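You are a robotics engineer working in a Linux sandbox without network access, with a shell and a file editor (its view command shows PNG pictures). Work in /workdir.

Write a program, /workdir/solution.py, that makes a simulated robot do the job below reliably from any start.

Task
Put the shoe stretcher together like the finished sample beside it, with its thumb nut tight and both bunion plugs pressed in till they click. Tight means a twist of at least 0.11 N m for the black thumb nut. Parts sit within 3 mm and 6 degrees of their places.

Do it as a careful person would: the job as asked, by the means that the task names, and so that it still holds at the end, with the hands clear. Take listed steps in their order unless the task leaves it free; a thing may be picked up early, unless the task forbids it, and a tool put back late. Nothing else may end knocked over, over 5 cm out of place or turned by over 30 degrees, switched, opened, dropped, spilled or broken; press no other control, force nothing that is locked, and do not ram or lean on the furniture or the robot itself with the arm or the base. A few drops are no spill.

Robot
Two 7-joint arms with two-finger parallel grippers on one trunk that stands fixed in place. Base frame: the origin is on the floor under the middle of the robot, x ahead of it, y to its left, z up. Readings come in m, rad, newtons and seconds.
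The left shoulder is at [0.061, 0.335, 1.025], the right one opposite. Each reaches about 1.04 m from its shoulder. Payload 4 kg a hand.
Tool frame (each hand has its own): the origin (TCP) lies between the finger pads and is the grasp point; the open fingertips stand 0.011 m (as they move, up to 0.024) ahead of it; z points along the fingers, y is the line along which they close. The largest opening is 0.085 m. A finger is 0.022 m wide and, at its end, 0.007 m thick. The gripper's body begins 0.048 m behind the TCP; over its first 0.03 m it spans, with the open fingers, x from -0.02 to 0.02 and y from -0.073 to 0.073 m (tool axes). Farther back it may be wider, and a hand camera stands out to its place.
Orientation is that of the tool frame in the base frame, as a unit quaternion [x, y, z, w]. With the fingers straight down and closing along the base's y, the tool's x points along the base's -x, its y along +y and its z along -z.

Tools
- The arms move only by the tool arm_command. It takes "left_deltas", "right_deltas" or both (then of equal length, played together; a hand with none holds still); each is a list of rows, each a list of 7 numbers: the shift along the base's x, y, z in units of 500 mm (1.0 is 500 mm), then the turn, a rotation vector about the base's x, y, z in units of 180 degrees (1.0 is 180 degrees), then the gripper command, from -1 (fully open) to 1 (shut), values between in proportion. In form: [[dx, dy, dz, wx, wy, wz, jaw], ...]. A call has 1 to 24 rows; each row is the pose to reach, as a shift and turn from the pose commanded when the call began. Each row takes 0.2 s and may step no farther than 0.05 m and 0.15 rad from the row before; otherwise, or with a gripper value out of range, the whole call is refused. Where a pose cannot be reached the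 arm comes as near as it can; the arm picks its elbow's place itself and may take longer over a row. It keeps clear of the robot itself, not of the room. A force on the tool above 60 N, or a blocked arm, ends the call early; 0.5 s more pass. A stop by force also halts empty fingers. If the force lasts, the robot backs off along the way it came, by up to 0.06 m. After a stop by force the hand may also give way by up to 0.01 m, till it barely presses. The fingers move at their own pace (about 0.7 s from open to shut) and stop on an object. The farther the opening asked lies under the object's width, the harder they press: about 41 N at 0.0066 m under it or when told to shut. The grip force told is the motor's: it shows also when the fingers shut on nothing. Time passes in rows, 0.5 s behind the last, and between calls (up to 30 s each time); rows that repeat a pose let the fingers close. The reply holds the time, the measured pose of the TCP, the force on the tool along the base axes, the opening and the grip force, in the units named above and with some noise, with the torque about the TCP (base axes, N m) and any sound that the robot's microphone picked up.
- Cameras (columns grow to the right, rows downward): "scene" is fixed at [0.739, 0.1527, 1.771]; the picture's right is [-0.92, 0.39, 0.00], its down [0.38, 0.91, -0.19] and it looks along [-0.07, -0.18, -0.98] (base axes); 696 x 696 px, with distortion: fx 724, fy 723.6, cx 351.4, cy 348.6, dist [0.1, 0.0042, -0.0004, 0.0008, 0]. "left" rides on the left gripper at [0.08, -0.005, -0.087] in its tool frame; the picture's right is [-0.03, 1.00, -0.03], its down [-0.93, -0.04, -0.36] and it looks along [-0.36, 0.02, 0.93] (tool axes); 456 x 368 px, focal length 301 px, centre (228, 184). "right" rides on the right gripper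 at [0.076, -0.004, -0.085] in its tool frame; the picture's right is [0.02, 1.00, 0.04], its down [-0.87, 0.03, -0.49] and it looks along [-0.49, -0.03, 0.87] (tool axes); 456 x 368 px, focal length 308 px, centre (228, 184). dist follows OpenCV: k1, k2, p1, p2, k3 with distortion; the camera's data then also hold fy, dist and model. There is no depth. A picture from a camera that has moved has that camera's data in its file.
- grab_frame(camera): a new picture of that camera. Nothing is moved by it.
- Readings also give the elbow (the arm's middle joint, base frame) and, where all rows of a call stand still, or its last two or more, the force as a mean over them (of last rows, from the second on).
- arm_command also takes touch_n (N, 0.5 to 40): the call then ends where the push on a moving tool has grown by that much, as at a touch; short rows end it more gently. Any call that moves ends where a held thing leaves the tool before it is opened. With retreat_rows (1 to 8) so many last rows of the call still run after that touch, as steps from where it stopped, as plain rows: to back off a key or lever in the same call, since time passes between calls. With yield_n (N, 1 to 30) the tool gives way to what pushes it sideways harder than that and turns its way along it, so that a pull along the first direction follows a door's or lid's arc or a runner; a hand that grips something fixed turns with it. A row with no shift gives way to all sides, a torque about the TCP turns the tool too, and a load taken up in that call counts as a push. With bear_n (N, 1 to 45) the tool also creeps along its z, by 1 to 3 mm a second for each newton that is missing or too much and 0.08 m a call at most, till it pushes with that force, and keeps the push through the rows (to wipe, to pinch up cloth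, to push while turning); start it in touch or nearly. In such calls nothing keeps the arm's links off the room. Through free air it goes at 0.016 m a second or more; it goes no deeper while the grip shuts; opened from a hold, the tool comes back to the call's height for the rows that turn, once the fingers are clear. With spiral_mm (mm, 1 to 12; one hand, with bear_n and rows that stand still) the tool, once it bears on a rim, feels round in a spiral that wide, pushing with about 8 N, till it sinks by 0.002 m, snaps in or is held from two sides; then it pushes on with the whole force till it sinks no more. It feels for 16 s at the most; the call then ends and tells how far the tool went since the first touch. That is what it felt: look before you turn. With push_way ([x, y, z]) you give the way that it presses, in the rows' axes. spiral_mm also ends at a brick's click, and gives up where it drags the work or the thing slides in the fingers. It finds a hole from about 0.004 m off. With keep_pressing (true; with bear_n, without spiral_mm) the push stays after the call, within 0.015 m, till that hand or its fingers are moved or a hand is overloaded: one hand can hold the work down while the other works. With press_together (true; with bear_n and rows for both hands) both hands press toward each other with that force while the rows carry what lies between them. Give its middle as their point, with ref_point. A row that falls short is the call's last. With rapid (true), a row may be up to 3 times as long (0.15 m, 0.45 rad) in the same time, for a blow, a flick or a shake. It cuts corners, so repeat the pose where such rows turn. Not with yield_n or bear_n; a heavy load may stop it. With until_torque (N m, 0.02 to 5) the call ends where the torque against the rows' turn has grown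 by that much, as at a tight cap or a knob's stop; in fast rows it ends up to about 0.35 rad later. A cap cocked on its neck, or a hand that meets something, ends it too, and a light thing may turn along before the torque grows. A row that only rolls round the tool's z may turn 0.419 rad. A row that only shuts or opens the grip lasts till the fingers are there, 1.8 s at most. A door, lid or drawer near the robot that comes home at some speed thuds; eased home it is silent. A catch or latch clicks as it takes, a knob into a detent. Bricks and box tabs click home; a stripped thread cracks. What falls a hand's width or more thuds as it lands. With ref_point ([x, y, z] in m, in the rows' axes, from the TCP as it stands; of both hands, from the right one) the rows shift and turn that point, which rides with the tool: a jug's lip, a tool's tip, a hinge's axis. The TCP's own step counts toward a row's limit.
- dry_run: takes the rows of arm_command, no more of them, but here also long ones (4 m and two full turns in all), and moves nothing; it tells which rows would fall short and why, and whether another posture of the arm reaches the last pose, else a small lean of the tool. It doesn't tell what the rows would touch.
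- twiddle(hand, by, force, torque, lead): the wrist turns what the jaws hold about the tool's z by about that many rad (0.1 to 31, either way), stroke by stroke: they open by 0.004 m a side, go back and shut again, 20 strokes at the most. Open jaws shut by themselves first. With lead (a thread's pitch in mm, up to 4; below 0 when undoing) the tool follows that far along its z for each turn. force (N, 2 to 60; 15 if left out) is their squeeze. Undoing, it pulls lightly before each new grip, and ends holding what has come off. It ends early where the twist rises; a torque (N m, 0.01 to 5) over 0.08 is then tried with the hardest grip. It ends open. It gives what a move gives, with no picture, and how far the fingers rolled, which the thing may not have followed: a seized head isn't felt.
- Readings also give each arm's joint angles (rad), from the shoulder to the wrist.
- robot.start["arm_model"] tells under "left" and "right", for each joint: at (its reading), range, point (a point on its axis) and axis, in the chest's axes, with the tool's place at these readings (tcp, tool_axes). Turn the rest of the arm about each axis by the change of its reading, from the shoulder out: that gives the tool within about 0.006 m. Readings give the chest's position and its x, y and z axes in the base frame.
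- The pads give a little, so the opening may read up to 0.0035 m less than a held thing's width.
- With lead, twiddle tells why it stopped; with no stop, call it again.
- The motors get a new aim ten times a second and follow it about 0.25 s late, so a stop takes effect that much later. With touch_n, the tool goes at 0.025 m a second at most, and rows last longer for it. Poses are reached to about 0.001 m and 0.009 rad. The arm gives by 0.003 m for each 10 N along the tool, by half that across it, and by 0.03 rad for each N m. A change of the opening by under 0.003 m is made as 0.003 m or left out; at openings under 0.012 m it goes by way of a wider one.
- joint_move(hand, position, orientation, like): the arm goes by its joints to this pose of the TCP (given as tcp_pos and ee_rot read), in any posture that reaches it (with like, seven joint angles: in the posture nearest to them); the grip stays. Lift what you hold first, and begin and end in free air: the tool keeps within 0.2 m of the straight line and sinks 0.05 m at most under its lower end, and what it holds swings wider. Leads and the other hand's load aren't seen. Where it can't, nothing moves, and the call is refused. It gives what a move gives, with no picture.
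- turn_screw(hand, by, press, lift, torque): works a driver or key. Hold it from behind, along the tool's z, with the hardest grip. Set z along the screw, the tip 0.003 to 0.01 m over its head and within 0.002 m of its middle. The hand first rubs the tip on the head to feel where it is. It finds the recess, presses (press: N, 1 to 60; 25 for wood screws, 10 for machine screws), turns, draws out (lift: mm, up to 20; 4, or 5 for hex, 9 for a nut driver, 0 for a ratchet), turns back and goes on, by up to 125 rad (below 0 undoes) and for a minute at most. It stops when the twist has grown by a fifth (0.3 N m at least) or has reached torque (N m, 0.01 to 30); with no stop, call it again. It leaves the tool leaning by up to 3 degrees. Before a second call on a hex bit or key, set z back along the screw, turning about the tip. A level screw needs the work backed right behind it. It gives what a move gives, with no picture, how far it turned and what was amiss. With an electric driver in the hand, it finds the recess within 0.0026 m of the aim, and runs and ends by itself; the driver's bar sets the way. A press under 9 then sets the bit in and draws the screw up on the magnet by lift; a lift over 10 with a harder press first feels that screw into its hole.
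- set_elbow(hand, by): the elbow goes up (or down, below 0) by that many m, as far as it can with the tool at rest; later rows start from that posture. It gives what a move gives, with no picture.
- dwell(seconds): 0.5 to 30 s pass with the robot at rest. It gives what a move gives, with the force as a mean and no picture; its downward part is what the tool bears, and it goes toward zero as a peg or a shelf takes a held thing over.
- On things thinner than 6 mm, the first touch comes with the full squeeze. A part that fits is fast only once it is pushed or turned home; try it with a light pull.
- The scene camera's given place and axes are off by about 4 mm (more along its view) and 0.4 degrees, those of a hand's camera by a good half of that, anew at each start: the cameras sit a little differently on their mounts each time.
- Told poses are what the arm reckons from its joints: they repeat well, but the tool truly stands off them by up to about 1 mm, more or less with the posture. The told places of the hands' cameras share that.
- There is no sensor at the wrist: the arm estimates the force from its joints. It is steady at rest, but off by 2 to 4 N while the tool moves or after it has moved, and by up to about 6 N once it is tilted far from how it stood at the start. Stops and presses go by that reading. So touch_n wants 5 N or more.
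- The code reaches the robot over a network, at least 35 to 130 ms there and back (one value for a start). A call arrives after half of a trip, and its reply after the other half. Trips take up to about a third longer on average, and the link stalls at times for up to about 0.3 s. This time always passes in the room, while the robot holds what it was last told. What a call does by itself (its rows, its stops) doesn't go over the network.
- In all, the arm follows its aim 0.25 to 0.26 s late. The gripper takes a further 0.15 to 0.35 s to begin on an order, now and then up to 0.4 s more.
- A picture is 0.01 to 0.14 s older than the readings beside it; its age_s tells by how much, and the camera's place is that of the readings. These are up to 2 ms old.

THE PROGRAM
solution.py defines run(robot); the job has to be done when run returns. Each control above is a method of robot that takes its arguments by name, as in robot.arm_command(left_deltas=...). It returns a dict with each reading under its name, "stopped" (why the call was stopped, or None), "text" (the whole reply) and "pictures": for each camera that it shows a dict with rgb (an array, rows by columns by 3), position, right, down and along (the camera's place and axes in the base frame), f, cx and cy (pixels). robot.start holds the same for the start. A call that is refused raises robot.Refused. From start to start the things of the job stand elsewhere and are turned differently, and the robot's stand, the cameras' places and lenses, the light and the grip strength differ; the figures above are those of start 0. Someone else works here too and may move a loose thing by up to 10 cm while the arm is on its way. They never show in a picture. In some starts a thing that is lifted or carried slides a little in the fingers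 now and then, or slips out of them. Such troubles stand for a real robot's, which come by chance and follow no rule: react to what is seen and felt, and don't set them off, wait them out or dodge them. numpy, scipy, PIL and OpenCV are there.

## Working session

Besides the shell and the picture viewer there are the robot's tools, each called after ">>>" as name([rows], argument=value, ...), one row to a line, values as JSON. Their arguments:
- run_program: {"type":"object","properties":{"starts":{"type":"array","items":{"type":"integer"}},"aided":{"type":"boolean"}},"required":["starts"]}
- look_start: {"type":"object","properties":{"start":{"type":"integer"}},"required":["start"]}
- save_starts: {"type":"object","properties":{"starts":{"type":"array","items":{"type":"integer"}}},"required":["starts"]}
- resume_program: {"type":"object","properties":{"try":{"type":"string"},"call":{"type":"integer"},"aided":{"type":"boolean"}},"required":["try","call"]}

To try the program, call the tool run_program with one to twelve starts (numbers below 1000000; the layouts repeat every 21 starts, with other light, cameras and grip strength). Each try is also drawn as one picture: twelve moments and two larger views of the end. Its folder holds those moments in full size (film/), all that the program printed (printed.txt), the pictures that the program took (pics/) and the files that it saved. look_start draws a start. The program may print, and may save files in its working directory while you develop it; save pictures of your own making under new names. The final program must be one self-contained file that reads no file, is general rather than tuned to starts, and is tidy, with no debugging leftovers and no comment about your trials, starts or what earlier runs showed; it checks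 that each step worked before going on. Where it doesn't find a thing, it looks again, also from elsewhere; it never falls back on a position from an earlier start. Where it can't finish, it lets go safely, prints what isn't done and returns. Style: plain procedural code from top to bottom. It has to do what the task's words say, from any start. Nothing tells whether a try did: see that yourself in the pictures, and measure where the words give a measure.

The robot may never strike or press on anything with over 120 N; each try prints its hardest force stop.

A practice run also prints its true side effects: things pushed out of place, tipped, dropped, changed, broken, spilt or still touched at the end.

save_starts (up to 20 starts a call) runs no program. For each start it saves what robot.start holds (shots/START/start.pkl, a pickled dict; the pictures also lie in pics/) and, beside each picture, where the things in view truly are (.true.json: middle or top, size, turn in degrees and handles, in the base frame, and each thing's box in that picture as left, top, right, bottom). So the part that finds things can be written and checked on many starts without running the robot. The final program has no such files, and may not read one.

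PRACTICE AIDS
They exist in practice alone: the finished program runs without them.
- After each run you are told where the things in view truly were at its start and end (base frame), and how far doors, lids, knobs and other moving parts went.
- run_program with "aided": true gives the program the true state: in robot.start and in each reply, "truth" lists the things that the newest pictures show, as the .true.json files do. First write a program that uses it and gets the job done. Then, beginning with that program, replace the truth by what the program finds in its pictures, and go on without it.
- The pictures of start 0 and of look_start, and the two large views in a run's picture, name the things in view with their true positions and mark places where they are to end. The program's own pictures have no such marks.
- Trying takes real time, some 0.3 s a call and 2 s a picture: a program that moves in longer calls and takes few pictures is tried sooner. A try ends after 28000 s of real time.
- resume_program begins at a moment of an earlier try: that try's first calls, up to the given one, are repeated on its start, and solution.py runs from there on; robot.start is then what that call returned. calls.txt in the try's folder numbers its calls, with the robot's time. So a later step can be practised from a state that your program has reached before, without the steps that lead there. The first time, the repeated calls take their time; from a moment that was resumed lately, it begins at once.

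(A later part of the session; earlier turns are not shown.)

```bash
cd /workdir && cat src/60_look.py src/40_arm.py
```

```text
# ---------------------------------------------------------------- looking at things

ROUGH_HEIGHT = 0.73     # a table's height, as a first guess for the board's
PARKED_JOINTS = [-1.1, 0.8, -1.6, 1.9, 0.7, 1.5, 2.4]
LEAST_MERIT = {SPINDLE: 0.4, **dict.fromkeys(TOES, 0.62), **dict.fromkeys(PLUGS, 0.33)}


def park(hand):
    """Takes the hand out of the work and out of the scene camera's way."""
    goal = shift(0.38, 0.45 * SIDE[hand], 0.98) @ DOWN
    if apart(tool(hand), goal) > 0.02:
        try:
            travel(hand, goal) if BOARD in PLACE else move(hand, goal)
        except Trouble:
            play(hand, line_to(hand, shift(z=np.clip(0.95 - tool(hand)[2, 3], 0, 0.2)) @ tool(hand), 0.02))
    if apart(tool(hand), goal) > 0.02 or np.abs(reading(hand, 'joint angles') - PARKED_JOINTS).max() > 1.2:
        call('joint_move', hand=hand, position=goal[:3, 3].tolist(), orientation=[0, 1, 0, 0], like=PARKED_JOINTS)


def free_way_for(hand):
    park('left' if hand == 'right' else 'right')


def nearer_hand(point):
    """Gives the hand that is nearer to the point, open and with the other one out of its way."""
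    hand = min(SIDE, key=lambda hand: norm(point - shoulder(hand)) + 0.15 * norm(point - tool(hand)[:3, 3]))
    free_way_for(hand)
    open_wide(hand)
    return hand


def open_wide(hand):
    if STATE['opening'][hand] < FULL_OPENING:
        now = tool(hand)
        rise = safe_levels(hand, [now], make_relief(), FULL_OPENING)[0] - now[2, 3]
        if rise > 0:
            move(hand, shift(z=rise) @ now, 0.015)
        grip(hand, FULL_OPENING)


def vantage(hand, point, distance, views=()):
    """A pose in which the hand's camera faces the point, from another side than in the views so far."""
    mount = STATE['mount'][hand]
    aim = put(mount, unit([0, -0.15, 1]) * distance)
    poses = np.array([shift(*point) @ turn(z=yaw) @ DOWN @ turn(y=pitch) @ shift(*-aim)
                      for yaw in np.arange(18) * PI / 9 for pitch in (-0.45, -0.1, 0.3, 0.6, 0.9)])
    eyes = (poses @ mount)[:, :3, 3]
    costs = strain(hand, poses) + [0.2 * norm(rotvec(T @ inv(tool(hand)))) for T in poses]
    costs += 40 * np.maximum(safe_levels(hand, poses, make_relief()) - poses[:, 2, 3], 0)
    for view in views:
        costs += 2 * np.exp(-2 * np.sum((unit(eyes - point) - unit(view['T'][:3, 3] - point)) ** 2, 1))
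    if not np.isfinite(costs.min()):
        raise Trouble('the place is out of sight')
    return poses[costs.argmin()]


def views_round(hand, pose, spread):
    """Views from both sides of a pose and, last, from the pose itself or from as near over it as is safe."""
    views = []
    nearer = np.sign(pose[:3, 1] @ (tool(hand) - pose)[:3, 3] + 1e-9)
    for side in (nearer, -nearer, 0):
        if side == 0 or np.isfinite(strain(hand, shift(z=0.02) @ pose @ shift(y=side * spread), 1.04)):
            travel(hand, pose @ shift(y=side * spread))
            views.append(look(hand))
    return views


def scene_view():
    picture = call('grab_frame', camera='scene')['pictures']['scene']
    return make_view(picture, STATE['scene error'] @ told_camera(picture))


def besides(name):
    """The shapes of what else stands on the board; a plug may stand on the holder."""
    return shapes_of(set(PLACE) - {name, BOARD} - ({HOLDER} if name in PLUGS else set()))


def covered(views, shape):
    return [dict(view, cover=view['cover'] + shape) for view in views]


def in_sight(view, name, T):
    return in_picture(view, project(view, put(T, corners(name)))).mean()


def forget_moved(view):
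    """Drops the places at which the view no longer shows the thing."""
    for name in set(PLACE) - {BOARD, *PLUGS}:
        T, share, _ = fit(covered([view], besides(name)), SHAPE[name], PLACE[name], [3 * MM, 3 * MM, 0, 0, 0, 0.03], (3, 2, 1, 1))
        if in_sight(view, name, T) > 0.6 and (share < 0.45 or apart(T, PLACE[name]) > 8 * MM):
            STATE['last seen'][name] = PLACE.pop(name)


def note_missing(view, wanted):
    """Looks in the view for every thing whose place is not known."""
    for name in MATERIALS:
        if name in PLACE or name in STATE['built'] or name in PLUGS and name not in wanted and SAMPLE not in PLACE:
            continue
        for merit, T in search(view, name, besides(name)):
            fresh = all(norm(middle(name, T)[:2] - point[:2]) > 0.015 for point in STATE['not at'].get(name, []))
            if merit > LEAST_MERIT.get(name, 0.5) and fresh and name not in PLACE:
                PLACE[name] = T
                STATE['measured'].discard(name)


def find(*wanted):
    """Brings the things' places up to date, and searches the table with the hands' cameras for wanted ones."""
    for hand in SIDE:
        park(hand)
    view = scene_view()
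    forget_moved(view)
    note_missing(view, wanted)
    spots = list(put(PLACE[BOARD], [(x, y, 0) for y in (0.07, -0.12) for x in (-0.2, -0.33, 0, 0.17, 0.33)]))
    spots.sort(key=lambda spot: bool(in_picture(view, project(view, spot), 90)))
    spots[:0] = [middle(name, STATE['last seen'][name]) for name in wanted if name not in PLACE and name in STATE['last seen']]
    for spot in spots:
        missing = [name for name in wanted if name not in PLACE]
        if not missing:
            return
        hand = nearer_hand(spot)
        travel(hand, vantage(hand, spot, 0.26 if set(missing) <= set(PLUGS) else 0.36))
        note_missing(look(hand), wanted)
    STATE['not at'].clear()


def measure(views, name, starts):
    """The pose of a thing by close views, the share of its edges that they bear out, and the factor on its size."""
    views, lean = covered(views, besides(name)), 0 if name == SPINDLE else 0.15
    T, share, growth = best_fit(views, SHAPE[name], starts, [5 * MM] * 3 + [lean, lean, 0.15], (8, 5, 3, 2, 1.5, 1, 1),
                                growth=STATE['size doubt'])
    if 0 < tilt(T) < 0.05:
        level = pose_change(shift(*middle(name, T)), np.r_[0, 0, 0, between(T[:3, 2], UP), 0]) @ T
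        return fit(views, SHAPE[name], level, [3 * MM] * 3 + [0, 0, 0.05], (1.5, 1, 1), growth=STATE['size doubt'])
    return T, share, growth


def other_ways(name, T):
    """Poses in which a small thing would take up the same room."""
    if name in TOES or name == SPINDLE:
        return [T]
    return [T] + [shift(*(middle(name, T) - middle(name, way))) @ way for way in turn(z=heading(T)) @ np.array(ways_to_lie(name))]


def inspect(name):
    """Measures a thing, and what lies round it, from close by. Gives the factor on its size."""
    point = middle(name, PLACE[name])
    hand = nearer_hand(point)
    views = views_round(hand, vantage(hand, point, 0.15 + 0.3 * np.ptp(corners(name), axis=0).max()), 0.045)
    T, share, growth = measure(views, name, other_ways(name, PLACE[name]))
    if share < 0.8:
        found = [start for _, rough in search(views[-1], name, besides(name))[:2] for start in other_ways(name, rough)]
        T, share, growth = measure(views, name, [T] + found)
    if share < (0.7 if name in TOES else 0.56):
        STATE['last seen'][name] = PLACE.pop(name)
        STATE['not at'].setdefault(name, []).append(point)
        raise Trouble(f'the {name} is not where it seemed to be')
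    if name in PLUGS or name == NUT:
        T = shift(*T[:3, 3]) @ turn(z=np.arctan2(T[1, 2], T[0, 2])) @ turn(y=tilt(T))
    PLACE[name] = T
    STATE['measured'].add(name)
    for other in set(PLACE) - {name, SPINDLE, *PLUGS}:
        if other == BOARD or in_sight(views[-1], other, PLACE[other]) > 0.4:
            T, share, _ = fit(covered(views, besides(other)), SHAPE[other], PLACE[other],
                              [3 * MM, 3 * MM, 0, 0, 0, 0.003 if other == BOARD else 0.05])
            if share > 0.6:
                PLACE[other] = T
    return growth


def size_up():
    """Finds the board and all on it, the cameras' true places, the board's height and the parts' size."""
    STATE.update({'size doubt': 0.025, 'scene error': np.eye(4)})
    PLACE.clear()
    make_shapes(1.0)
    for hand in SIDE:
        park(hand)
        calibrate(hand)
    PLACE[BOARD] = find_board(scene_view(), ROUGH_HEIGHT)
    find(SPINDLE)
    need(SPINDLE)
    make_shapes(inspect(SPINDLE))
    STATE['size doubt'] = 0.0
    spindle = PLACE[SPINDLE]
    for hand in SIDE:
        park(hand)
    view = scene_view()
    PLACE.clear()
    PLACE[BOARD] = find_board(view, spindle[2, 3])
    starts = [shift(x, y) @ spindle for x, y in itertools.product((-0.01, 0, 0.01), repeat=2)]
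    seen, share, _ = best_fit([view], SHAPE[SPINDLE], starts, [0.01, 0.01, 0, 0, 0, 0.004])
    if share < 0.5:
        raise Trouble('the spindle has been moved')
    STATE['scene error'] = spindle @ inv(seen)
    PLACE.update({BOARD: STATE['scene error'] @ PLACE[BOARD], SPINDLE: spindle})
    find(SAMPLE, LABEL, HOLDER)


def need(*names):
    for name in names:
        if name not in PLACE:
            raise Trouble(f'the {name} is nowhere to be seen')


def sight_spindle(views, leeway=(3 * MM, 3 * MM, 1.5 * MM, 0, 0, 0.03)):
    """Brings the spindle's place up to date from close views."""
    views = covered(views, besides(SPINDLE))
    starts = [PLACE[SPINDLE] @ shift(x * 2.5 * MM, y * 2.5 * MM) for x, y in ((0, 0), (1, 1), (1, -1), (-1, 1), (-1, -1))]
    T, share, _ = best_fit(views, SHAPE[SPINDLE], starts[:5 if views[1:] else 1], leeway, (8, 5, 3, 2, 1.5, 1, 1))
    if share < 0.5:
        STATE['last seen'][SPINDLE] = PLACE.pop(SPINDLE)
        raise Trouble('the spindle has been moved')
    PLACE[SPINDLE] = T


def off_seat(name):
    """Looks from three sides at a part that was put on the spindle, and gives its pose as seen from its seat."""
    set_built([part for part in STATE['built'] if part != name])
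    PLACE.setdefault(name, PLACE[SPINDLE] @ seat(name))
    point, views = middle(name, PLACE[name]), []
    hand = nearer_hand(point)
    for _ in range(3):
        travel(hand, vantage(hand, point, 0.135 + 0.4 * np.ptp(corners(name), axis=0).max(), views))
        views.append(look(hand))
    sight_spindle(views)
    home = PLACE[SPINDLE] @ seat(name)
    shape = SHAPE[name][:1] if name in PLUGS else SHAPE[name]
    starts = [shift(z=z * MM) @ home @ turn(z=a) for z in np.linspace(0, MEETS[name], 4) for a in (0, 0.3, -0.3)[:1 + 2 * (name == BRIDGE)]]
    PLACE[name], share, _ = best_fit(covered(views, besides(name)), shape, starts, [3 * MM] * 3 + [0.1] * 3)
    if share < 0.5:
        STATE['last seen'][name] = PLACE.pop(name)
        raise Trouble(f'the {name} is not on the spindle')
    return inv(home) @ PLACE[name]


# ---------------------------------------------------------------- the arms

def call(control, **arguments):
    """Runs one of the robot's controls and keeps its readings."""
    robot = STATE['robot']
    try:
        reply = getattr(robot, control)(**arguments)
    except robot.Refused as refusal:
        raise Trouble(f'the robot refused {control}: {refusal}')
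    STATE['readings'].update(reply)
    return reply


def reading(hand, what):
    return np.array(STATE['readings'][f'{hand}_{what}'])


def tool(hand):
    T = shift(*reading(hand, 'tcp_pos'))
    T[:3, :3] = Rotation.from_quat(reading(hand, 'ee_rot')).as_matrix()
    return T


def shoulder(hand):
    return np.array([0.06, 0.33 * SIDE[hand], 1.025])


def posture(hand, T):
    """The arm's stretch and its wrist's bend and roll at tool poses, with the elbow up and outward."""
    x, y, z, tcp = (T[..., :3, k] for k in range(4))
    wrist = tcp - WRIST_TO_TCP * z - shoulder(hand)
    stretch, way = norm(wrist, axis=-1, keepdims=True), unit(wrist)
    along = np.minimum((UPPER_ARM ** 2 - FOREARM ** 2 + stretch ** 2) / (2 * stretch), UPPER_ARM)
    outward = 0.825 * unit(UP - way * way[..., 2:]) + 0.565 * SIDE[hand] * unit(np.cross(UP, way))
    forearm = unit(wrist - along * way - np.sqrt(UPPER_ARM ** 2 - along ** 2) * outward)
    hinge = np.cross(z, forearm)
    return (stretch[..., 0], np.arctan2(norm(hinge, axis=-1), np.sum(forearm * z, -1)),
            SIDE[hand] * np.arctan2(np.sum(hinge * x, -1), np.sum(hinge * y, -1)))


def strain(hand, T, limit=1.0):
    """How near the arm is to its limits at tool poses; endless where it cannot reach them."""
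    stretch, bend, roll = posture(hand, T)
    use = np.abs([(stretch - 0.53) / 0.184, (bend - 1.18) / 0.75, roll / 2.65])
    return np.where(use.max(0) < limit, np.sum(use ** 6, 0), np.inf)


def lean_and_yaw(T):
    lean = between(-UP, T[:3, 2])
    return lean, heading(turn(*-lean) @ T @ DOWN)


def play(hand, poses, **options):
    """One call of arm_command through these poses."""
    now = tool(hand)
    jaw = float(np.clip(1 - 2 * STATE['opening'][hand] / FULL_OPENING, -1, 1))
    rows = [np.r_[(T[:3, 3] - now[:3, 3]) / 0.5, rotvec(T @ inv(now)) / PI, jaw].tolist() for T in poses]
    return call('arm_command', **{hand + '_deltas': rows}, **options)


def line_to(hand, goal, step, split=1):
    """Poses on the straight line to the goal, turning the way round that the wrist allows."""
    now = tool(hand)
    (lean, yaw), (end_lean, end_yaw) = lean_and_yaw(now), lean_and_yaw(goal)
    spin = wrap(end_yaw - yaw)
    if abs(spin) > 0.5:
        wanted = -SIDE[hand] * (posture(hand, goal)[2] - reading(hand, 'joint angles')[6])
        spin = wanted + wrap(spin - wanted)
    count = split * (int(max(apart(goal, now) / step, (abs(spin) + norm(end_lean - lean)) / 0.13)) + 1)
    return [shift(*(now[:3, 3] + t * (goal - now)[:3, 3])) @ turn(*(lean + t * (end_lean - lean)))
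            @ turn(z=yaw + t * spin) @ DOWN for t in np.arange(1, count + 1) / count]


def follow(hand, poses):
    """Moves through free air; raises Trouble where the tool does not get there."""
    for first in range(0, len(poses), 23):
        rows = poses[first:first + 23]
        reply = play(hand, rows + rows[-1:])
        if reply['stopped']:
            raise Trouble(f'the {hand} arm was stopped: {reply["stopped"]}')
        if apart(tool(hand), rows[-1]) > 0.012 or norm(rotvec(rows[-1] @ inv(tool(hand)))) > 0.06:
            raise Trouble(f'the {hand} arm fell short')


def move(hand, goal, step=0.03):
    follow(hand, line_to(hand, goal, step))


def lower(hand, goal, force):
    """Moves slowly to the goal or to a touch; tells whether it touched."""
    while True:
        poses = line_to(hand, goal, 4 * MM if apart(tool(hand), goal) > 0.04 else 2 * MM)
        stopped = play(hand, poses[:24], touch_n=force)['stopped']
        if stopped and 'left the tool' in stopped:
            raise Trouble(f'the {hand} hand lost its part')
        if stopped or len(poses) <= 24:
            return bool(stopped)


def settle(hand, goal):
    """Moves to a nearby pose and takes up what is left of the error."""
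    for _ in range(4):
        move(hand, goal, 0.01)
        if apart(tool(hand), goal) < 0.3 * MM and norm(rotvec(goal @ inv(tool(hand)))) < 0.005:
            break


def grip(hand, opening):
    """Drives the fingers to that opening and gives the opening that they reached."""
    STATE['opening'][hand] = opening
    play(hand, [tool(hand)] * 3)
    return float(reading(hand, 'gripper_width'))


def calibrate(hand):
    """Finds where the hand's camera really sits, by the open fingers that it sees."""
    pictures = STATE['robot'].start['pictures'][hand], call('grab_frame', camera=hand)['pictures'][hand]
    told = inv(tool(hand)) @ told_camera(pictures[1])
    views, fingers = [make_view(picture, told) for picture in pictures], finger_shape(reading(hand, 'gripper_width'))
    starts = [shift(*point) for point in itertools.product(np.arange(-6, 7, 3) * MM, repeat=3)]
    error, share, _ = best_fit(views, fingers, starts, [3 * MM] * 3 + [0.003] * 3, (6, 4, 2, 1, 1), told)
    STATE['mount'][hand] = inv(error) @ told if share > 0.5 else told
    STATE['told mount'][hand] = told


def look(hand):
    """A new view from a hand's camera."""
    picture = call('grab_frame', camera=hand)['pictures'][hand]
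    T = told_camera(picture) @ inv(STATE['told mount'][hand])
    width = reading(hand, 'gripper_width')
    fingers = moved(finger_shape(width) + knuckle_shape(width), T)
    load = moved(SHAPE[HELD[hand][0]], T @ HELD[hand][1]) if hand in HELD else []
    return dict(make_view(picture, T @ STATE['mount'][hand]), tool=T, fingers=fingers, cover=fingers + load)
```

```bash
cd /workdir && cat src/30_fit.py src/35_find.py
```

```text
# ---------------------------------------------------------------- fitting shapes to pictures

COLOUR_AXES = np.array([[1 / 3, 1 / 3, 1 / 3], [1.6, -1.6, 0], [0.5, 0.5, -1]], np.float32).T


def told_camera(picture):
    T = shift(*picture['position'])
    T[:3, :3] = Rotation.from_matrix(np.array([picture['right'], picture['down'], picture['along']]).T).as_matrix()
    return T


def make_view(picture, T):
    """A picture with its camera's pose and the shapes that are known to be in the way.

    light is linear; tint is logarithmic: red less green, blue less green, and brightness.
    """
    rgb = picture['rgb'].astype(np.float32)
    red, green, blue = cv2.split(np.log(cv2.GaussianBlur(rgb, (0, 0), 0.9) + 8))
    return dict(picture, T=T, light=cv2.GaussianBlur((rgb / 255) ** 2.2, (0, 0), 0.6), cover=[],
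                tint=np.dstack([red - green, blue - green, (red + green + blue) / 3]))


def project(view, points):
    c = (np.asarray(points) - view['T'][:3, 3]) @ view['T'][:3, :3]
    depth = np.maximum(c[..., 2], 1e-3)
    x, y = c[..., 0] / depth, c[..., 1] / depth
    if view.get('dist') is not None:
        k1, k2, p1, p2, k3 = view['dist']
        r = np.minimum(x * x + y * y, 1.0)
        gain = 1 + r * (k1 + r * (k2 + r * k3))
        x, y = x * gain + 2 * p1 * x * y + p2 * (r + 2 * x * x), y * gain + p1 * (r + 2 * y * y) + 2 * p2 * x * y
    return np.stack([view['f'] * x + view['cx'] - 0.5, view.get('fy', view['f']) * y + view['cy'] - 0.5], -1)


def in_picture(view, pixels, border=3):
    rows, columns = view['rgb'].shape[:2]
    return np.all((pixels > border) & (pixels < np.array([columns, rows]) - 1 - border), -1)


def read_pixels(image, pixels):
    pixels = pixels.astype(np.float32)
    return cv2.remap(image, pixels[..., 0], pixels[..., 1], cv2.INTER_LINEAR, borderMode=cv2.BORDER_REPLICATE)


def hidden(points, eye, shape, margin):
    """Which points the shape, grown by the margin, hides from the eye."""
    result = np.zeros(len(points), bool)
    rays = (points - eye) / norm(points - eye, axis=1, keepdims=True)
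    for piece in shape:
        middle = piece['v'].mean(0)
        radius = norm(piece['v'] - middle, axis=1).max() + abs(margin)
        near = np.sum((middle - eye) ** 2) - (rays @ (middle - eye)) ** 2 < radius ** 2
        if 'planes' in piece and near.any():
            planes = piece['planes']
            a = points[near] @ planes[:, :3].T + planes[:, 3] - margin
            b = planes[:, :3] @ eye + planes[:, 3] - margin
            t = a / (a - b + 1e-15)
            enters = np.where(a > 0, np.where(b > 0, 2, t), 0).max(1)
            result[near] |= enters < np.where((a <= 0) & (b > 0), t, 1).min(1)
    return result


def outline_points(shape, eye, gap):
    """Points along the edges of a shape that the eye sees, and the edges' directions."""
    points, ways = [np.zeros((0, 3))], [np.zeros((0, 3))]
    for piece in shape:
        sight = unit(eye - piece['v'].mean(0))
        if 'planes' in piece:
            front = np.sum(piece['normals'] * (eye - piece['a']), 2) > 0
            shown = (front[0] != front[1]) | (front[0] & piece['sharp'])
        else:
            shown = np.full(len(piece['a']), sight @ piece['facing'] > 0.35)
        if shown.any():
            start, way = piece['a'][shown], (piece['b'] - piece['a'])[shown]
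            length = norm(np.cross(way, sight), axis=1) + 1e-9
            end = np.cumsum(length)
            along = np.arange(gap / 2, end[-1], gap)
            k = np.searchsorted(end, along)
            found = start[k] + way[k] * (1 - (end[k] - along) / length[k])[:, None]
            others = [other for other in shape if other is not piece]
            seen = ~hidden(found, eye, others, -0.15 * MM if 'planes' in piece else -1.5 * MM)
            points.append(found[seen])
            ways.append(way[k][seen])
    return np.vstack(points), np.vstack(ways)


def nearest_edges(view, pixels, normals, reach):
    """How far along each normal the picture has an edge, and how clear that edge is (0 to 1)."""
    steps = np.arange(-2 * reach - 1, 2 * reach + 1.01, 0.5)
    lines = pixels[:, None] + normals[:, None] * steps[:, None]
    across = (normals[:, ::-1] * [-1, 1])[:, None]
    light = sum(read_pixels(view['light'], lines + k * across) for k in (-1.2, 0, 1.2)) / 3
    slope = norm((light[:, 2:] - light[:, :-2]) @ COLOUR_AXES, axis=2)
    steps, inner = steps[2:-2], slope[:, 1:-1]
    contrast = (inner / (light[:, 2:-2].mean(2) + 0.02)) ** 2 * (inner >= slope[:, :-2]) * (inner > slope[:, 2:])
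    k = np.argmax(contrast / (contrast + 0.04) * np.exp(-0.5 * (steps / reach) ** 2), 1)
    row = np.arange(len(k))
    before, peak, after = slope[row, k], slope[row, k + 1], slope[row, k + 2]
    offset = steps[k] + 0.25 * np.clip((before - after) / (before - 2 * peak + after - 1e-9), -1, 1)
    return offset, contrast[row, k] / (contrast[row, k] + 0.01)


def match_edges(view, shape, T, reach):
    """The shape's visible edge points, their normals in the picture, and the edges found near them."""
    eye = view['T'][:3, 3]
    points, ways = outline_points(shape, put(inv(T), eye), min(2.5 * apart(T, view['T']) / view['f'], 2 * MM))
    points = put(T, points)
    pixels = project(view, points)
    seen = in_picture(view, pixels) & ~hidden(points, eye, view['cover'], MM)
    if seen.sum() < 8:
        return None
    points, pixels = points[seen], pixels[seen]
    along = project(view, points + 1e-3 * ways[seen] @ T[:3, :3].T) - pixels
    normals = along[:, ::-1] * [1, -1] / (norm(along, axis=1, keepdims=True) + 1e-15)
    return (points, normals) + nearest_edges(view, pixels, normals, reach)


def fit(views, shape, start, leeway, reaches=(6, 4, 3, 2, 1.5, 1), frame=None, growth=1e-6):
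    """Moves a shape from its start till its edges lie on those in the views.

    leeway: how far it is likely to be off along and about the axes of the frame (the base's axes at the
    shape's origin, if none is given); growth: how far its size is.
    Gives the pose, the share of its edges that the views bear out, and the factor on its size.
    """
    frame = shift(*start[:3, 3]) if frame is None else frame
    stiffness = 1 / (np.r_[leeway, growth] + 1e-7) ** 2
    x, share = np.zeros(7), 0.0
    for reach in reaches:
        change = pose_change(frame, x)
        nudges = [pose_change(frame, x + 1e-6 * axis) @ inv(change) for axis in np.eye(7)]
        rows = []
        for view in views:
            match = match_edges(view, shape, change @ start, reach)
            if match:
                points, normals, offset, clarity = match
                drift = project(view, np.array([put(nudge, points) for nudge in nudges])) - project(view, points)
                rows.append(np.c_[np.sum(drift * normals, 2).T / 1e-6, -offset, clarity])
        if not rows:
            return start, 0.0, 1.0
        rows = np.vstack(rows)
        slopes, miss, clarity = rows[:, :7], rows[:, 7], rows[:, 8]
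        for _ in range(3):
            weight = clarity / (1 + (miss / (0.4 * reach)) ** 2) / 4
            step = -np.linalg.solve(slopes.T @ (slopes * weight[:, None]) + np.diag(stiffness),
                                    slopes.T @ (weight * miss) + stiffness * x)
            x, miss = x + step, miss + slopes @ step
        share = np.mean(clarity * (np.abs(miss) < 1))
    return pose_change(frame, np.r_[x[:6], 0]) @ start, share, 1 + x[6]


def best_fit(views, shape, starts, *arguments, **options):
    return max((fit(views, shape, start, *arguments, **options) for start in starts), key=lambda found: found[1])


def pose_change(frame, x):
    return frame @ shift(*x[:3]) @ turn(*x[3:6]) @ np.diag([1 + x[6]] * 3 + [1]) @ inv(frame)


# ---------------------------------------------------------------- finding things in pictures

# The ranges of a material's tint, less the tint of the board.
WOOD = (0.30, -0.60, -0.35), (0.80, -0.02, 1.30)
BRASS = (0.28, -2.00, -0.60), (0.80, -0.45, 0.90)
BLACK = (0.10, 0.02, -1.60), (0.32, 0.30, 0.10)
STEEL = (0.12, 0.00, -1.60), (0.31, 0.24, 0.70)
WHITE = (0.10, -0.05, 0.35), (0.34, 0.22, 2.00)
MATERIALS = {SAMPLE: [WOOD, BRASS, STEEL], LABEL: [WHITE, STEEL], SPINDLE: [STEEL], 'long toe block': [WOOD],
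             'short toe block': [WOOD], HEEL: [WOOD], HOLDER: [WOOD], BRIDGE: [BRASS], NUT: [BLACK],
             PLUGS[0]: [WHITE], PLUGS[1]: [WHITE]}


def grid(half_x, half_y, cell):
    x, y = np.meshgrid(np.arange(-half_x, half_x, cell), np.arange(-half_y, half_y, cell))
    return np.dstack([x, y, 0 * x])


def on_level(eye, points, z):
    """Where the lines of sight through the points meet that height."""
    return eye + (points - eye) * (z - eye[2]) / (points - eye)[..., 2:]


def paint(image, pixels):
    hull = cv2.convexHull(np.clip(pixels * 16, -1e6, 1e6).round().astype(np.int32))
    cv2.fillConvexPoly(image, hull, 1.0, shift=4)


def find_board(view, height):
    """The pose of the green board, taken to lie at that height."""
    cell = 4 * MM
    points = grid(0.4, 0.8, cell) + [0.75, 0, height]
    pixels = project(view, points)
    tint, seen = cv2.blur(read_pixels(view['tint'], pixels), (3, 3)), in_picture(view, pixels)
    green = seen & (tint[..., 0] + tint[..., 1] < -0.2) & (tint[..., 0] < -0.08) & (tint[..., 1] > -0.45)
    green &= tint[..., 2] < np.percentile(tint[seen][:, 2], 45)
    for _ in range(2):
        if green.sum() < 2000:
            raise Trouble('the board is not to be seen')
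        off = tint - np.median(tint[green], 0)
        green = seen & (norm(off[..., :2], axis=2) < 0.08) & (np.abs(off[..., 2]) < 0.5)
        green = cv2.morphologyEx(green.astype(np.uint8), cv2.MORPH_OPEN, np.ones((3, 3)))
        labels = cv2.connectedComponents(cv2.morphologyEx(green, cv2.MORPH_CLOSE, np.ones((7, 7))))[1]
        green = labels == 1 + np.argmax(np.bincount(labels.ravel(), minlength=2)[1:])
    box = cv2.boxPoints(cv2.minAreaRect(points[green][:, :2].astype(np.float32)))
    along = max(box[1] - box[0], box[2] - box[1], key=norm)
    rough = shift(*box.mean(0), height) @ turn(z=np.arctan2(along[1], along[0]) % PI - PI)
    unseen = corners(BOARD)[:, 0].max() - norm(along) / 2
    starts = [rough @ shift(end * unseen) for end in (-1, 0, 1)]
    return best_fit([view], SHAPE[BOARD], starts, [0.02, 0.02, 0, 0, 0, 0.05], growth=0.02)[0]


def ground(point):
    """The height of the board or, beside it, of the table."""
    beside = np.any(np.abs(put(inv(PLACE[BOARD]), point)[:2]) > corners(BOARD).max(0)[:2])
    return PLACE[BOARD][2, 3] + beside * corners(BOARD)[:, 2].min()


def resting(name, T):
    """The thing, turned as in T, with its middle over the origin and its lowest point on z = 0."""
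    T = at(T, np.zeros(3))
    v = put(T, corners(name))
    return shift(*-(v.min(0) + v.max(0))[:2] / 2, -v[:, 2].min()) @ T


def ways_to_lie(name):
    """Turns of a thing that its bare outline does not tell apart."""
    if name in PLUGS:
        return [turn(), turn(y=PI)] + [turn(z=a) @ turn(y=PI / 2) for a in np.arange(8) * PI / 4]
    if name == NUT:
        return [turn()] + [turn(z=a) @ turn(y=0.7) for a in np.arange(6) * PI / 3]
    count = 8 if name == HEEL else 2 if name in TOES else 1
    return [turn(z=a) for a in np.arange(count) * 2 * PI / count]


def likeness(view, name, others):
    """How much each pixel looks like the thing's material (0 to 1); what is known to be something else does not."""
    board = project(view, put(PLACE[BOARD], grid(0.35, 0.15, 0.01)))
    taken = np.zeros(view['rgb'].shape[:2], np.float32)
    for piece in others + view['cover']:
        paint(taken, project(view, piece['v']))
    taken = cv2.dilate(taken, np.ones((3, 3)))
    bare = in_picture(view, board) & (read_pixels(taken, board) == 0)
    if bare.sum() < 20:
        return 0 * taken
    tint = view['tint'] - np.median(read_pixels(view['tint'], board)[bare], 0)
    materials = {material for part in [name] + STATE['built'] * (name == SPINDLE) for material in MATERIALS[part]}
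    inside = [np.minimum(tint - low, high - tint) / [0.08, 0.1, 0.3] + 0.5 for low, high in materials]
    like = np.clip(inside, 0, 1).prod(3).max(0)
    if name in PLUGS:
        distance = (view['T'][2, 3] - PLACE[BOARD][2, 3]) / max(-view['T'][2, 2], 0.5)
        disc = cv2.getStructuringElement(cv2.MORPH_ELLIPSE, (int(0.021 * view['f'] / distance) | 1,) * 2)
        cream = tint[..., 2] - 2 * tint[..., 1] + 2 * np.minimum(tint[..., 0], 0.26)
        like *= np.clip(cv2.morphologyEx((cream * like).astype(np.float32), cv2.MORPH_TOPHAT, disc) / 0.2 - 0.4, 0, 1)
    return (like * (1 - taken)).astype(np.float32)


def template(shape, sight, half, cell):
    """Weights that ask for the shape's silhouette to be filled and for a band round it to be empty."""
    inside = np.zeros((2 * half + 1,) * 2, np.float32)
    for piece in shape:
        paint(inside, (piece['v'][:, :2] - piece['v'][:, 2:] * sight[:2] / sight[2]) / cell + half)
    band = cv2.dilate(inside, np.ones((3, 3)), iterations=3) - inside
    return inside / inside.sum() - 0.7 * band / band.sum()


def candidates(view, name, others, count):
    """The places in the view whose colour and outline suit the thing best: (score, point, heading)."""
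    shape = moved(SHAPE[name], resting(name, ways_to_lie(name)[0]))
    v = np.vstack([piece['v'] for piece in shape])
    radius, waist = norm(v[:, :2], axis=1).max(), min(v[:, 2].max() / 2, 0.02)
    cell = max(1.5 * MM, radius / 40)
    level = PLACE[BOARD] @ shift(z=waist)
    points = put(level, grid(0.45, 0.24, cell))
    pixels = project(view, points)
    field = read_pixels(likeness(view, name, others), pixels) * in_picture(view, pixels, 0)
    headings = np.linspace(0, 2 * PI, int(radius / 1.5 / MM) if radius > 0.02 else 1, endpoint=False)
    sight = level[:3, :3].T @ view['T'][:3, 2]
    scores = np.array([cv2.filter2D(field, -1, template(moved(shape, turn(z=a) @ shift(z=-waist)), sight,
                                                        int((radius + waist) / cell) + 4, cell)) for a in headings])
    best, found = scores.max(0), []
    while len(found) < count and best.max() > 0.25:
        row, column = np.unravel_index(best.argmax(), best.shape)
        found.append((best[row, column], points[row, column], heading(level) + headings[scores[:, row, column].argmax()]))
        best[norm(points - points[row, column], axis=2) < min(1.2 * radius, 0.04)] = 0
    return found


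def search(view, name, others):
    """Where the thing may lie in the view: (merit, pose), the likeliest first."""
    found = []
    for score, point, angle in candidates(view, name, others, 6 if name in PLUGS else 3):
        foot = on_level(view['T'][:3, 3], point, point[2] + ground(point) - PLACE[BOARD][2, 3])
        spot = shift(*foot[:2], ground(point)) @ turn(z=angle)
        T, share, _ = best_fit([view], SHAPE[name], [spot @ resting(name, way) for way in ways_to_lie(name)],
                               [4 * MM, 4 * MM, 0, 0, 0, 0.3], (4, 3, 2, 1.5, 1, 1), growth=STATE['size doubt'])
        found.append((share * np.sqrt(score), T))
    return sorted(found, key=lambda result: -result[0])
```

```bash
cd /workdir && cat dev/hook.py dev/trace.py dev/l.sh dev/ed.py dev/common.py mk.sh; ls runs | tail -5; ls dev
```

```text
# ================= dev hooks
import pickle, time, os
np.set_printoptions(precision=4, suppress=True, linewidth=220)
DEV = dict(n=0, truth={}, log=[], calls=0)
import builtins
def print(*a, **k):
    with open('dev.txt', 'a') as f: builtins.print(*a, file=f)
TRUTH_OFF = {'long toe block': ('long toe block', shift(5.0e-3, -9.95e-3)), 'short toe block': ('short toe block', shift(9.27e-3, 9.97e-3)),
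             'spindle': ('stretcher spindle', shift(61.7e-3)), 'heel block': ('heel block', shift()), 'bridge plate': ('brass bridge plate', shift()),
             'thumb nut': ('black thumb nut', shift())}
def truth_pose(name, truth, k=0):
    if 'plug' in name:
        t = [t for t in truth if 'plug' in t['name']][k]
        return shift(*t['centre']) @ turn(z=np.radians(t['yaw'])) @ turn(x=np.radians(t['tilt'])) @ shift(z=-3.1e-3)
    n, off = TRUTH_OFF[name]
    t = [t for t in truth if t['name'] == n][0]
    return shift(*t['centre'][:2], t['foot_top_z'][0]) @ turn(z=np.radians(t['yaw'])) @ off
def show(T):
    return f'{np.round(T[:3, 3] * 1000, 1)} r{np.round(np.degrees(rotvec(T)), 1)}'
def overlay(view, items, z=2):
    im = cv2.resize(view['rgb'], None, fx=z, fy=z, interpolation=cv2.INTER_CUBIC)
    for shape, T in items:
        m = match_edges(view, shape, T, 1)
        if m:
            for u, off, w in zip(project(view, m[0]), m[2], m[3]):
                cv2.circle(im, tuple(int(v) for v in np.round(((u + .5) * z - .5) * 8)), 7, (0, 255, 255) if abs(off) < 1 and w > 0.3 else (255, 0, 0), -1, cv2.LINE_AA, 3)
    return im
def dump(view, items, tag):
    DEV['n'] += 1
    cv2.imwrite(f'o{DEV["n"]:03d}_{tag.replace(" ", "_")}.jpg', overlay(view, items)[..., ::-1])
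_call = call
def call(control, **a):
    r = _call(control, **a)
    DEV['calls'] += 1
    if r.get('truth'): DEV['truth'] = r['truth']
    opts = {k: v for k, v in a.items() if 'deltas' not in k}
    if control != 'grab_frame' and (opts or r['stopped'] or 'sound' in r['text'] or 'heard' in r['text']):
        h = a.get('hand') or [k for k in a if 'deltas' in k][0][:-7] if control != 'dwell' else 'right'
        extra = [l for l in r['text'].split('\n') if not l.startswith(('left', 'right', 'chest', 'clock'))]
        print(f'   #{DEV["calls"]} t={r.get("clock")} {control} {opts} {h} {show(tool(h))} F{reading(h, "ft_force")} M{reading(h, "ft_torque")} w{reading(h, "gripper_width")}', [e[:260] for e in extra])
    return r

# ================= tracing
import traceback
DEV.update(depth=0, fits=[], t0=time.time())
def brief(a):
    if isinstance(a, np.ndarray) and a.shape == (4, 4): return show(a)
    if isinstance(a, (str, bool, np.bool_, int)) or a is None: return str(a)
    if isinstance(a, (float, np.floating)): return f'{a:.4g}'
    if isinstance(a, tuple): return '(' + ', '.join(brief(x) for x in a[:4]) + ')'
    if isinstance(a, dict) and 'width' in a: return f"G<{show(a['T'])} c{a['cost']:.1f} o{a.get('opening', 0) * 1000:.0f}>"
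    return '.'
_fit = fit
def fit(views, shape, start, *a, **k):
    r = _fit(views, shape, start, *a, **k); DEV['fits'].append((views, shape, start, r)); del DEV['fits'][:-400]
    return r
def truth_note(name, T):
    try:
        Ts = [truth_pose(name, DEV['truth'], k) for k in range(sum('plug' in t['name'] for t in DEV['truth']) if name in PLUGS else 1)]
        X = min(Ts, key=lambda X: apart(X, T)); return ' vs truth ' + str(np.round((middle(name, T) - middle(name, X)) * 1000, 1))
    except Exception: return ''
def traced(fn, quiet=False):
    f = globals()[fn]
    def g(*a, **k):
        head = ' ' * DEV['depth'] + f'{fn}({", ".join(x for x in map(brief, a) if x != ".")})'
        if not quiet: print(f'{head} #{DEV["calls"]} t={STATE.get("readings", {}).get("clock")} real={time.time() - DEV["t0"]:.0f}')
        DEV['depth'] += 1; DEV['fits'] = []; before = dict(PLACE); held = dict(HELD)
        if fn in ('fit_part', 'tighten_nut'):
            pickle.dump(({k: v for k, v in STATE.items() if k not in ('robot', 'readings')}, PLACE, HELD), open(f'state{DEV["calls"]:04d}.pkl', 'wb'))
        r = 'RAISED'
        try:
            r = f(*a, **k); return r
        finally:
            DEV['depth'] -= 1; fits = DEV['fits']; note = ''
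            if fn in ('measure', 'off_seat', 'check_hold', 'sight_spindle', 'take') and fits:
                if fn == 'off_seat': fits = fits[1:] or fits
                views, shape, start, (T, share, gr) = fits[0] if fn == 'take' else max(fits, key=lambda x: x[3][1])
                if fn == 'check_hold': views, shape, start, (_, share, gr) = fits[0]; T = views[0]['tool'] @ HELD[a[0]][1]
                note = f' share {share:.2f} moved {show(inv(start) @ T)}' + truth_note(SPINDLE if fn == 'sight_spindle' else HELD[a[0]][0] if fn == 'check_hold' else [x for x in a if isinstance(x, str)][-1], T)
                DEV['n'] += 1; note += f' o{DEV["n"]:03d}'
                cv2.imwrite(f'o{DEV["n"]:03d}_{fn}.jpg', np.hstack([overlay(v, [(shape, T)]) for v in (views if fn in ('off_seat',) else views[-1:])])[..., ::-1], [1, 80])
            if fn in ('find', 'forget_moved', 'note_missing'):
                note = ''.join(f' -{n}' for n in before if n not in PLACE) + ''.join(f' +{n} {np.round(PLACE[n][:2, 3] * 1000)}' for n in PLACE if n not in before and fn != 'find')
            if note or r is not None: print(f'{head if quiet else " " * DEV["depth"] + fn} -> {brief(r)}{note}')
    globals()[fn] = g
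for fn in 'size_up fit_part tighten_nut inspect take put_on lay_down slide_spindle press_home straighten off_seat recover'.split(): traced(fn)
for fn in 'measure check_hold sight_spindle forget_moved note_missing plan_slide plan_stopover press'.split(): traced(fn, True)
_lower = lower
def lower(hand, goal, force):
    f0 = reading(hand, 'ft_force'); r = _lower(hand, goal, force)
    print(' ' * DEV['depth'] + f'lower {force}N -> {r} left {np.round((tool(hand) - goal)[:3, 3] * 1000, 1)} dF {np.round(reading(hand, "ft_force") - f0, 1)} #{DEV["calls"]}')
    return r
_follow = follow
def follow(hand, poses):
    try: return _follow(hand, poses)
    except Trouble:
        print('  FOLLOW', hand, 'at', show(tool(hand)), np.round(posture(hand, tool(hand)), 2), 'goal', show(poses[-1]), np.round(posture(hand, poses[-1]), 2), reading(hand, 'joint angles')); raise
def call(control, **a):
    r = _call(control, **a); DEV['calls'] += 1
    if r.get('truth'): DEV['truth'] = r['truth']
    if control in ('twiddle', 'joint_move') or 'heard' in r['text'] or (r.get('stopped') and 'touch_n' not in a):
        h = a.get('hand') or ('left' if 'left_deltas' in a else 'right')
        print(f'   #{DEV["calls"]} {control} {h} {show(tool(h))} F{reading(h, "ft_force")} M{reading(h, "ft_torque")} q{reading(h, "joint angles")}', [l[:150] for l in r['text'].split('\n') if not l.startswith(('left', 'right', 'chest', 'clock'))])
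    if control == 'arm_command':
        d = a.get('right_deltas') or a.get('left_deltas')
        if len(d) == 3 and abs(d[2][5] * PI + .075) < .002: print('   stroke', reading('right', 'ft_torque')[2], reading('left', 'ft_force'))
    return r
_run = run
def run(robot):
    try: _run(robot)
    except Exception: print(traceback.format_exc())
    print('END calls', DEV['calls'], 'clock', STATE['readings']['clock'], 'real', round(time.time() - DEV['t0']))
    lines = open('dev.txt').read().split('\n')
    builtins.print('\n'.join(l[:110] for l in lines if l.startswith(('Not done', 'The shoe', 'END', 'Traceback')) or l.split(':')[0] in ['survey', 'tightening', *SEAT]))
#!/bin/bash
# l.sh RUN_START [from-pattern] [lines] [width]
d=$(ls -d /workdir/runs/*start$1 | tail -1); sed -n "/${2:-.}/,\$p" $d/dev.txt | head -${3:-1000} | sed 's/-> None //; s/\([^ ]\)  */\1 /g; s/\[ /[/g; s/ \]/]/g; s/\([^0-9]\)0\.\([0-9]\)/\1.\2/g; s/-*0\. /0 /g; s/vs truth/T/; s/ toe block//; s/ block//; s/ real=[0-9]*//' | cut -c1-${4:-200}
import sys
def sub(f,*pairs):
    import glob
    f=glob.glob(f'/workdir/src/{f}*')[0] if f[0].isdigit() else f
    s=open(f).read()
    for a,b in zip(pairs[::2],pairs[1::2]):
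        if isinstance(a,tuple):
            i=s.index(a[0]); j=s.index(a[1],i+1) if a[1] else len(s); s=s[:i]+b+s[j:]
        else:
            assert s.count(a)==1,(s.count(a),a); s=s.replace(a,b)
    open(f,'w').write(s)
import sys,json,pickle,time,glob; sys.path[:0]=['/workdir/dev']
exec(''.join(open(f).read() for f in sorted(glob.glob('/workdir/src/*.py')))+open('/workdir/dev/hook.py').read())
print=builtins.print
from mont import mont
def shot(s):
    st=pickle.load(open(f'/workdir/shots/{s}/start.pkl','rb')); T={}
    for c in ('scene','left','right'):
        for t in json.load(open(f'/workdir/shots/{s}/pics/000_{c}.true.json'))['things']: T[(t['name'],tuple(t['centre']))]=t
    return st,list(T.values())
#!/bin/bash
# mk.sh            -> final program;  mk.sh FILES -> program with dev files appended
cd /workdir; cat src/*.py "$@" > solution.py; python3 -m py_compile solution.py
017_start19
018_start19
019_start15
020_start15
020_start18
base0.py
cal.pkl
col.py
common.py
ed.py
exp1.py
exp2.py
exp3.py
exp4.py
exp5.py
exp6.py
expbase.py
fitfinger.py
fitfinger2.py
fx.pkl
g.py
hook.py
kin.py
l.sh
log.sh
m.py
mont.py
rect.py
shapes.py
shapes2.py
shapes3.py
t1.py
t2.py
t3.py
t4.py
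t5.py
t6.py
trace.py
vis0.py
```

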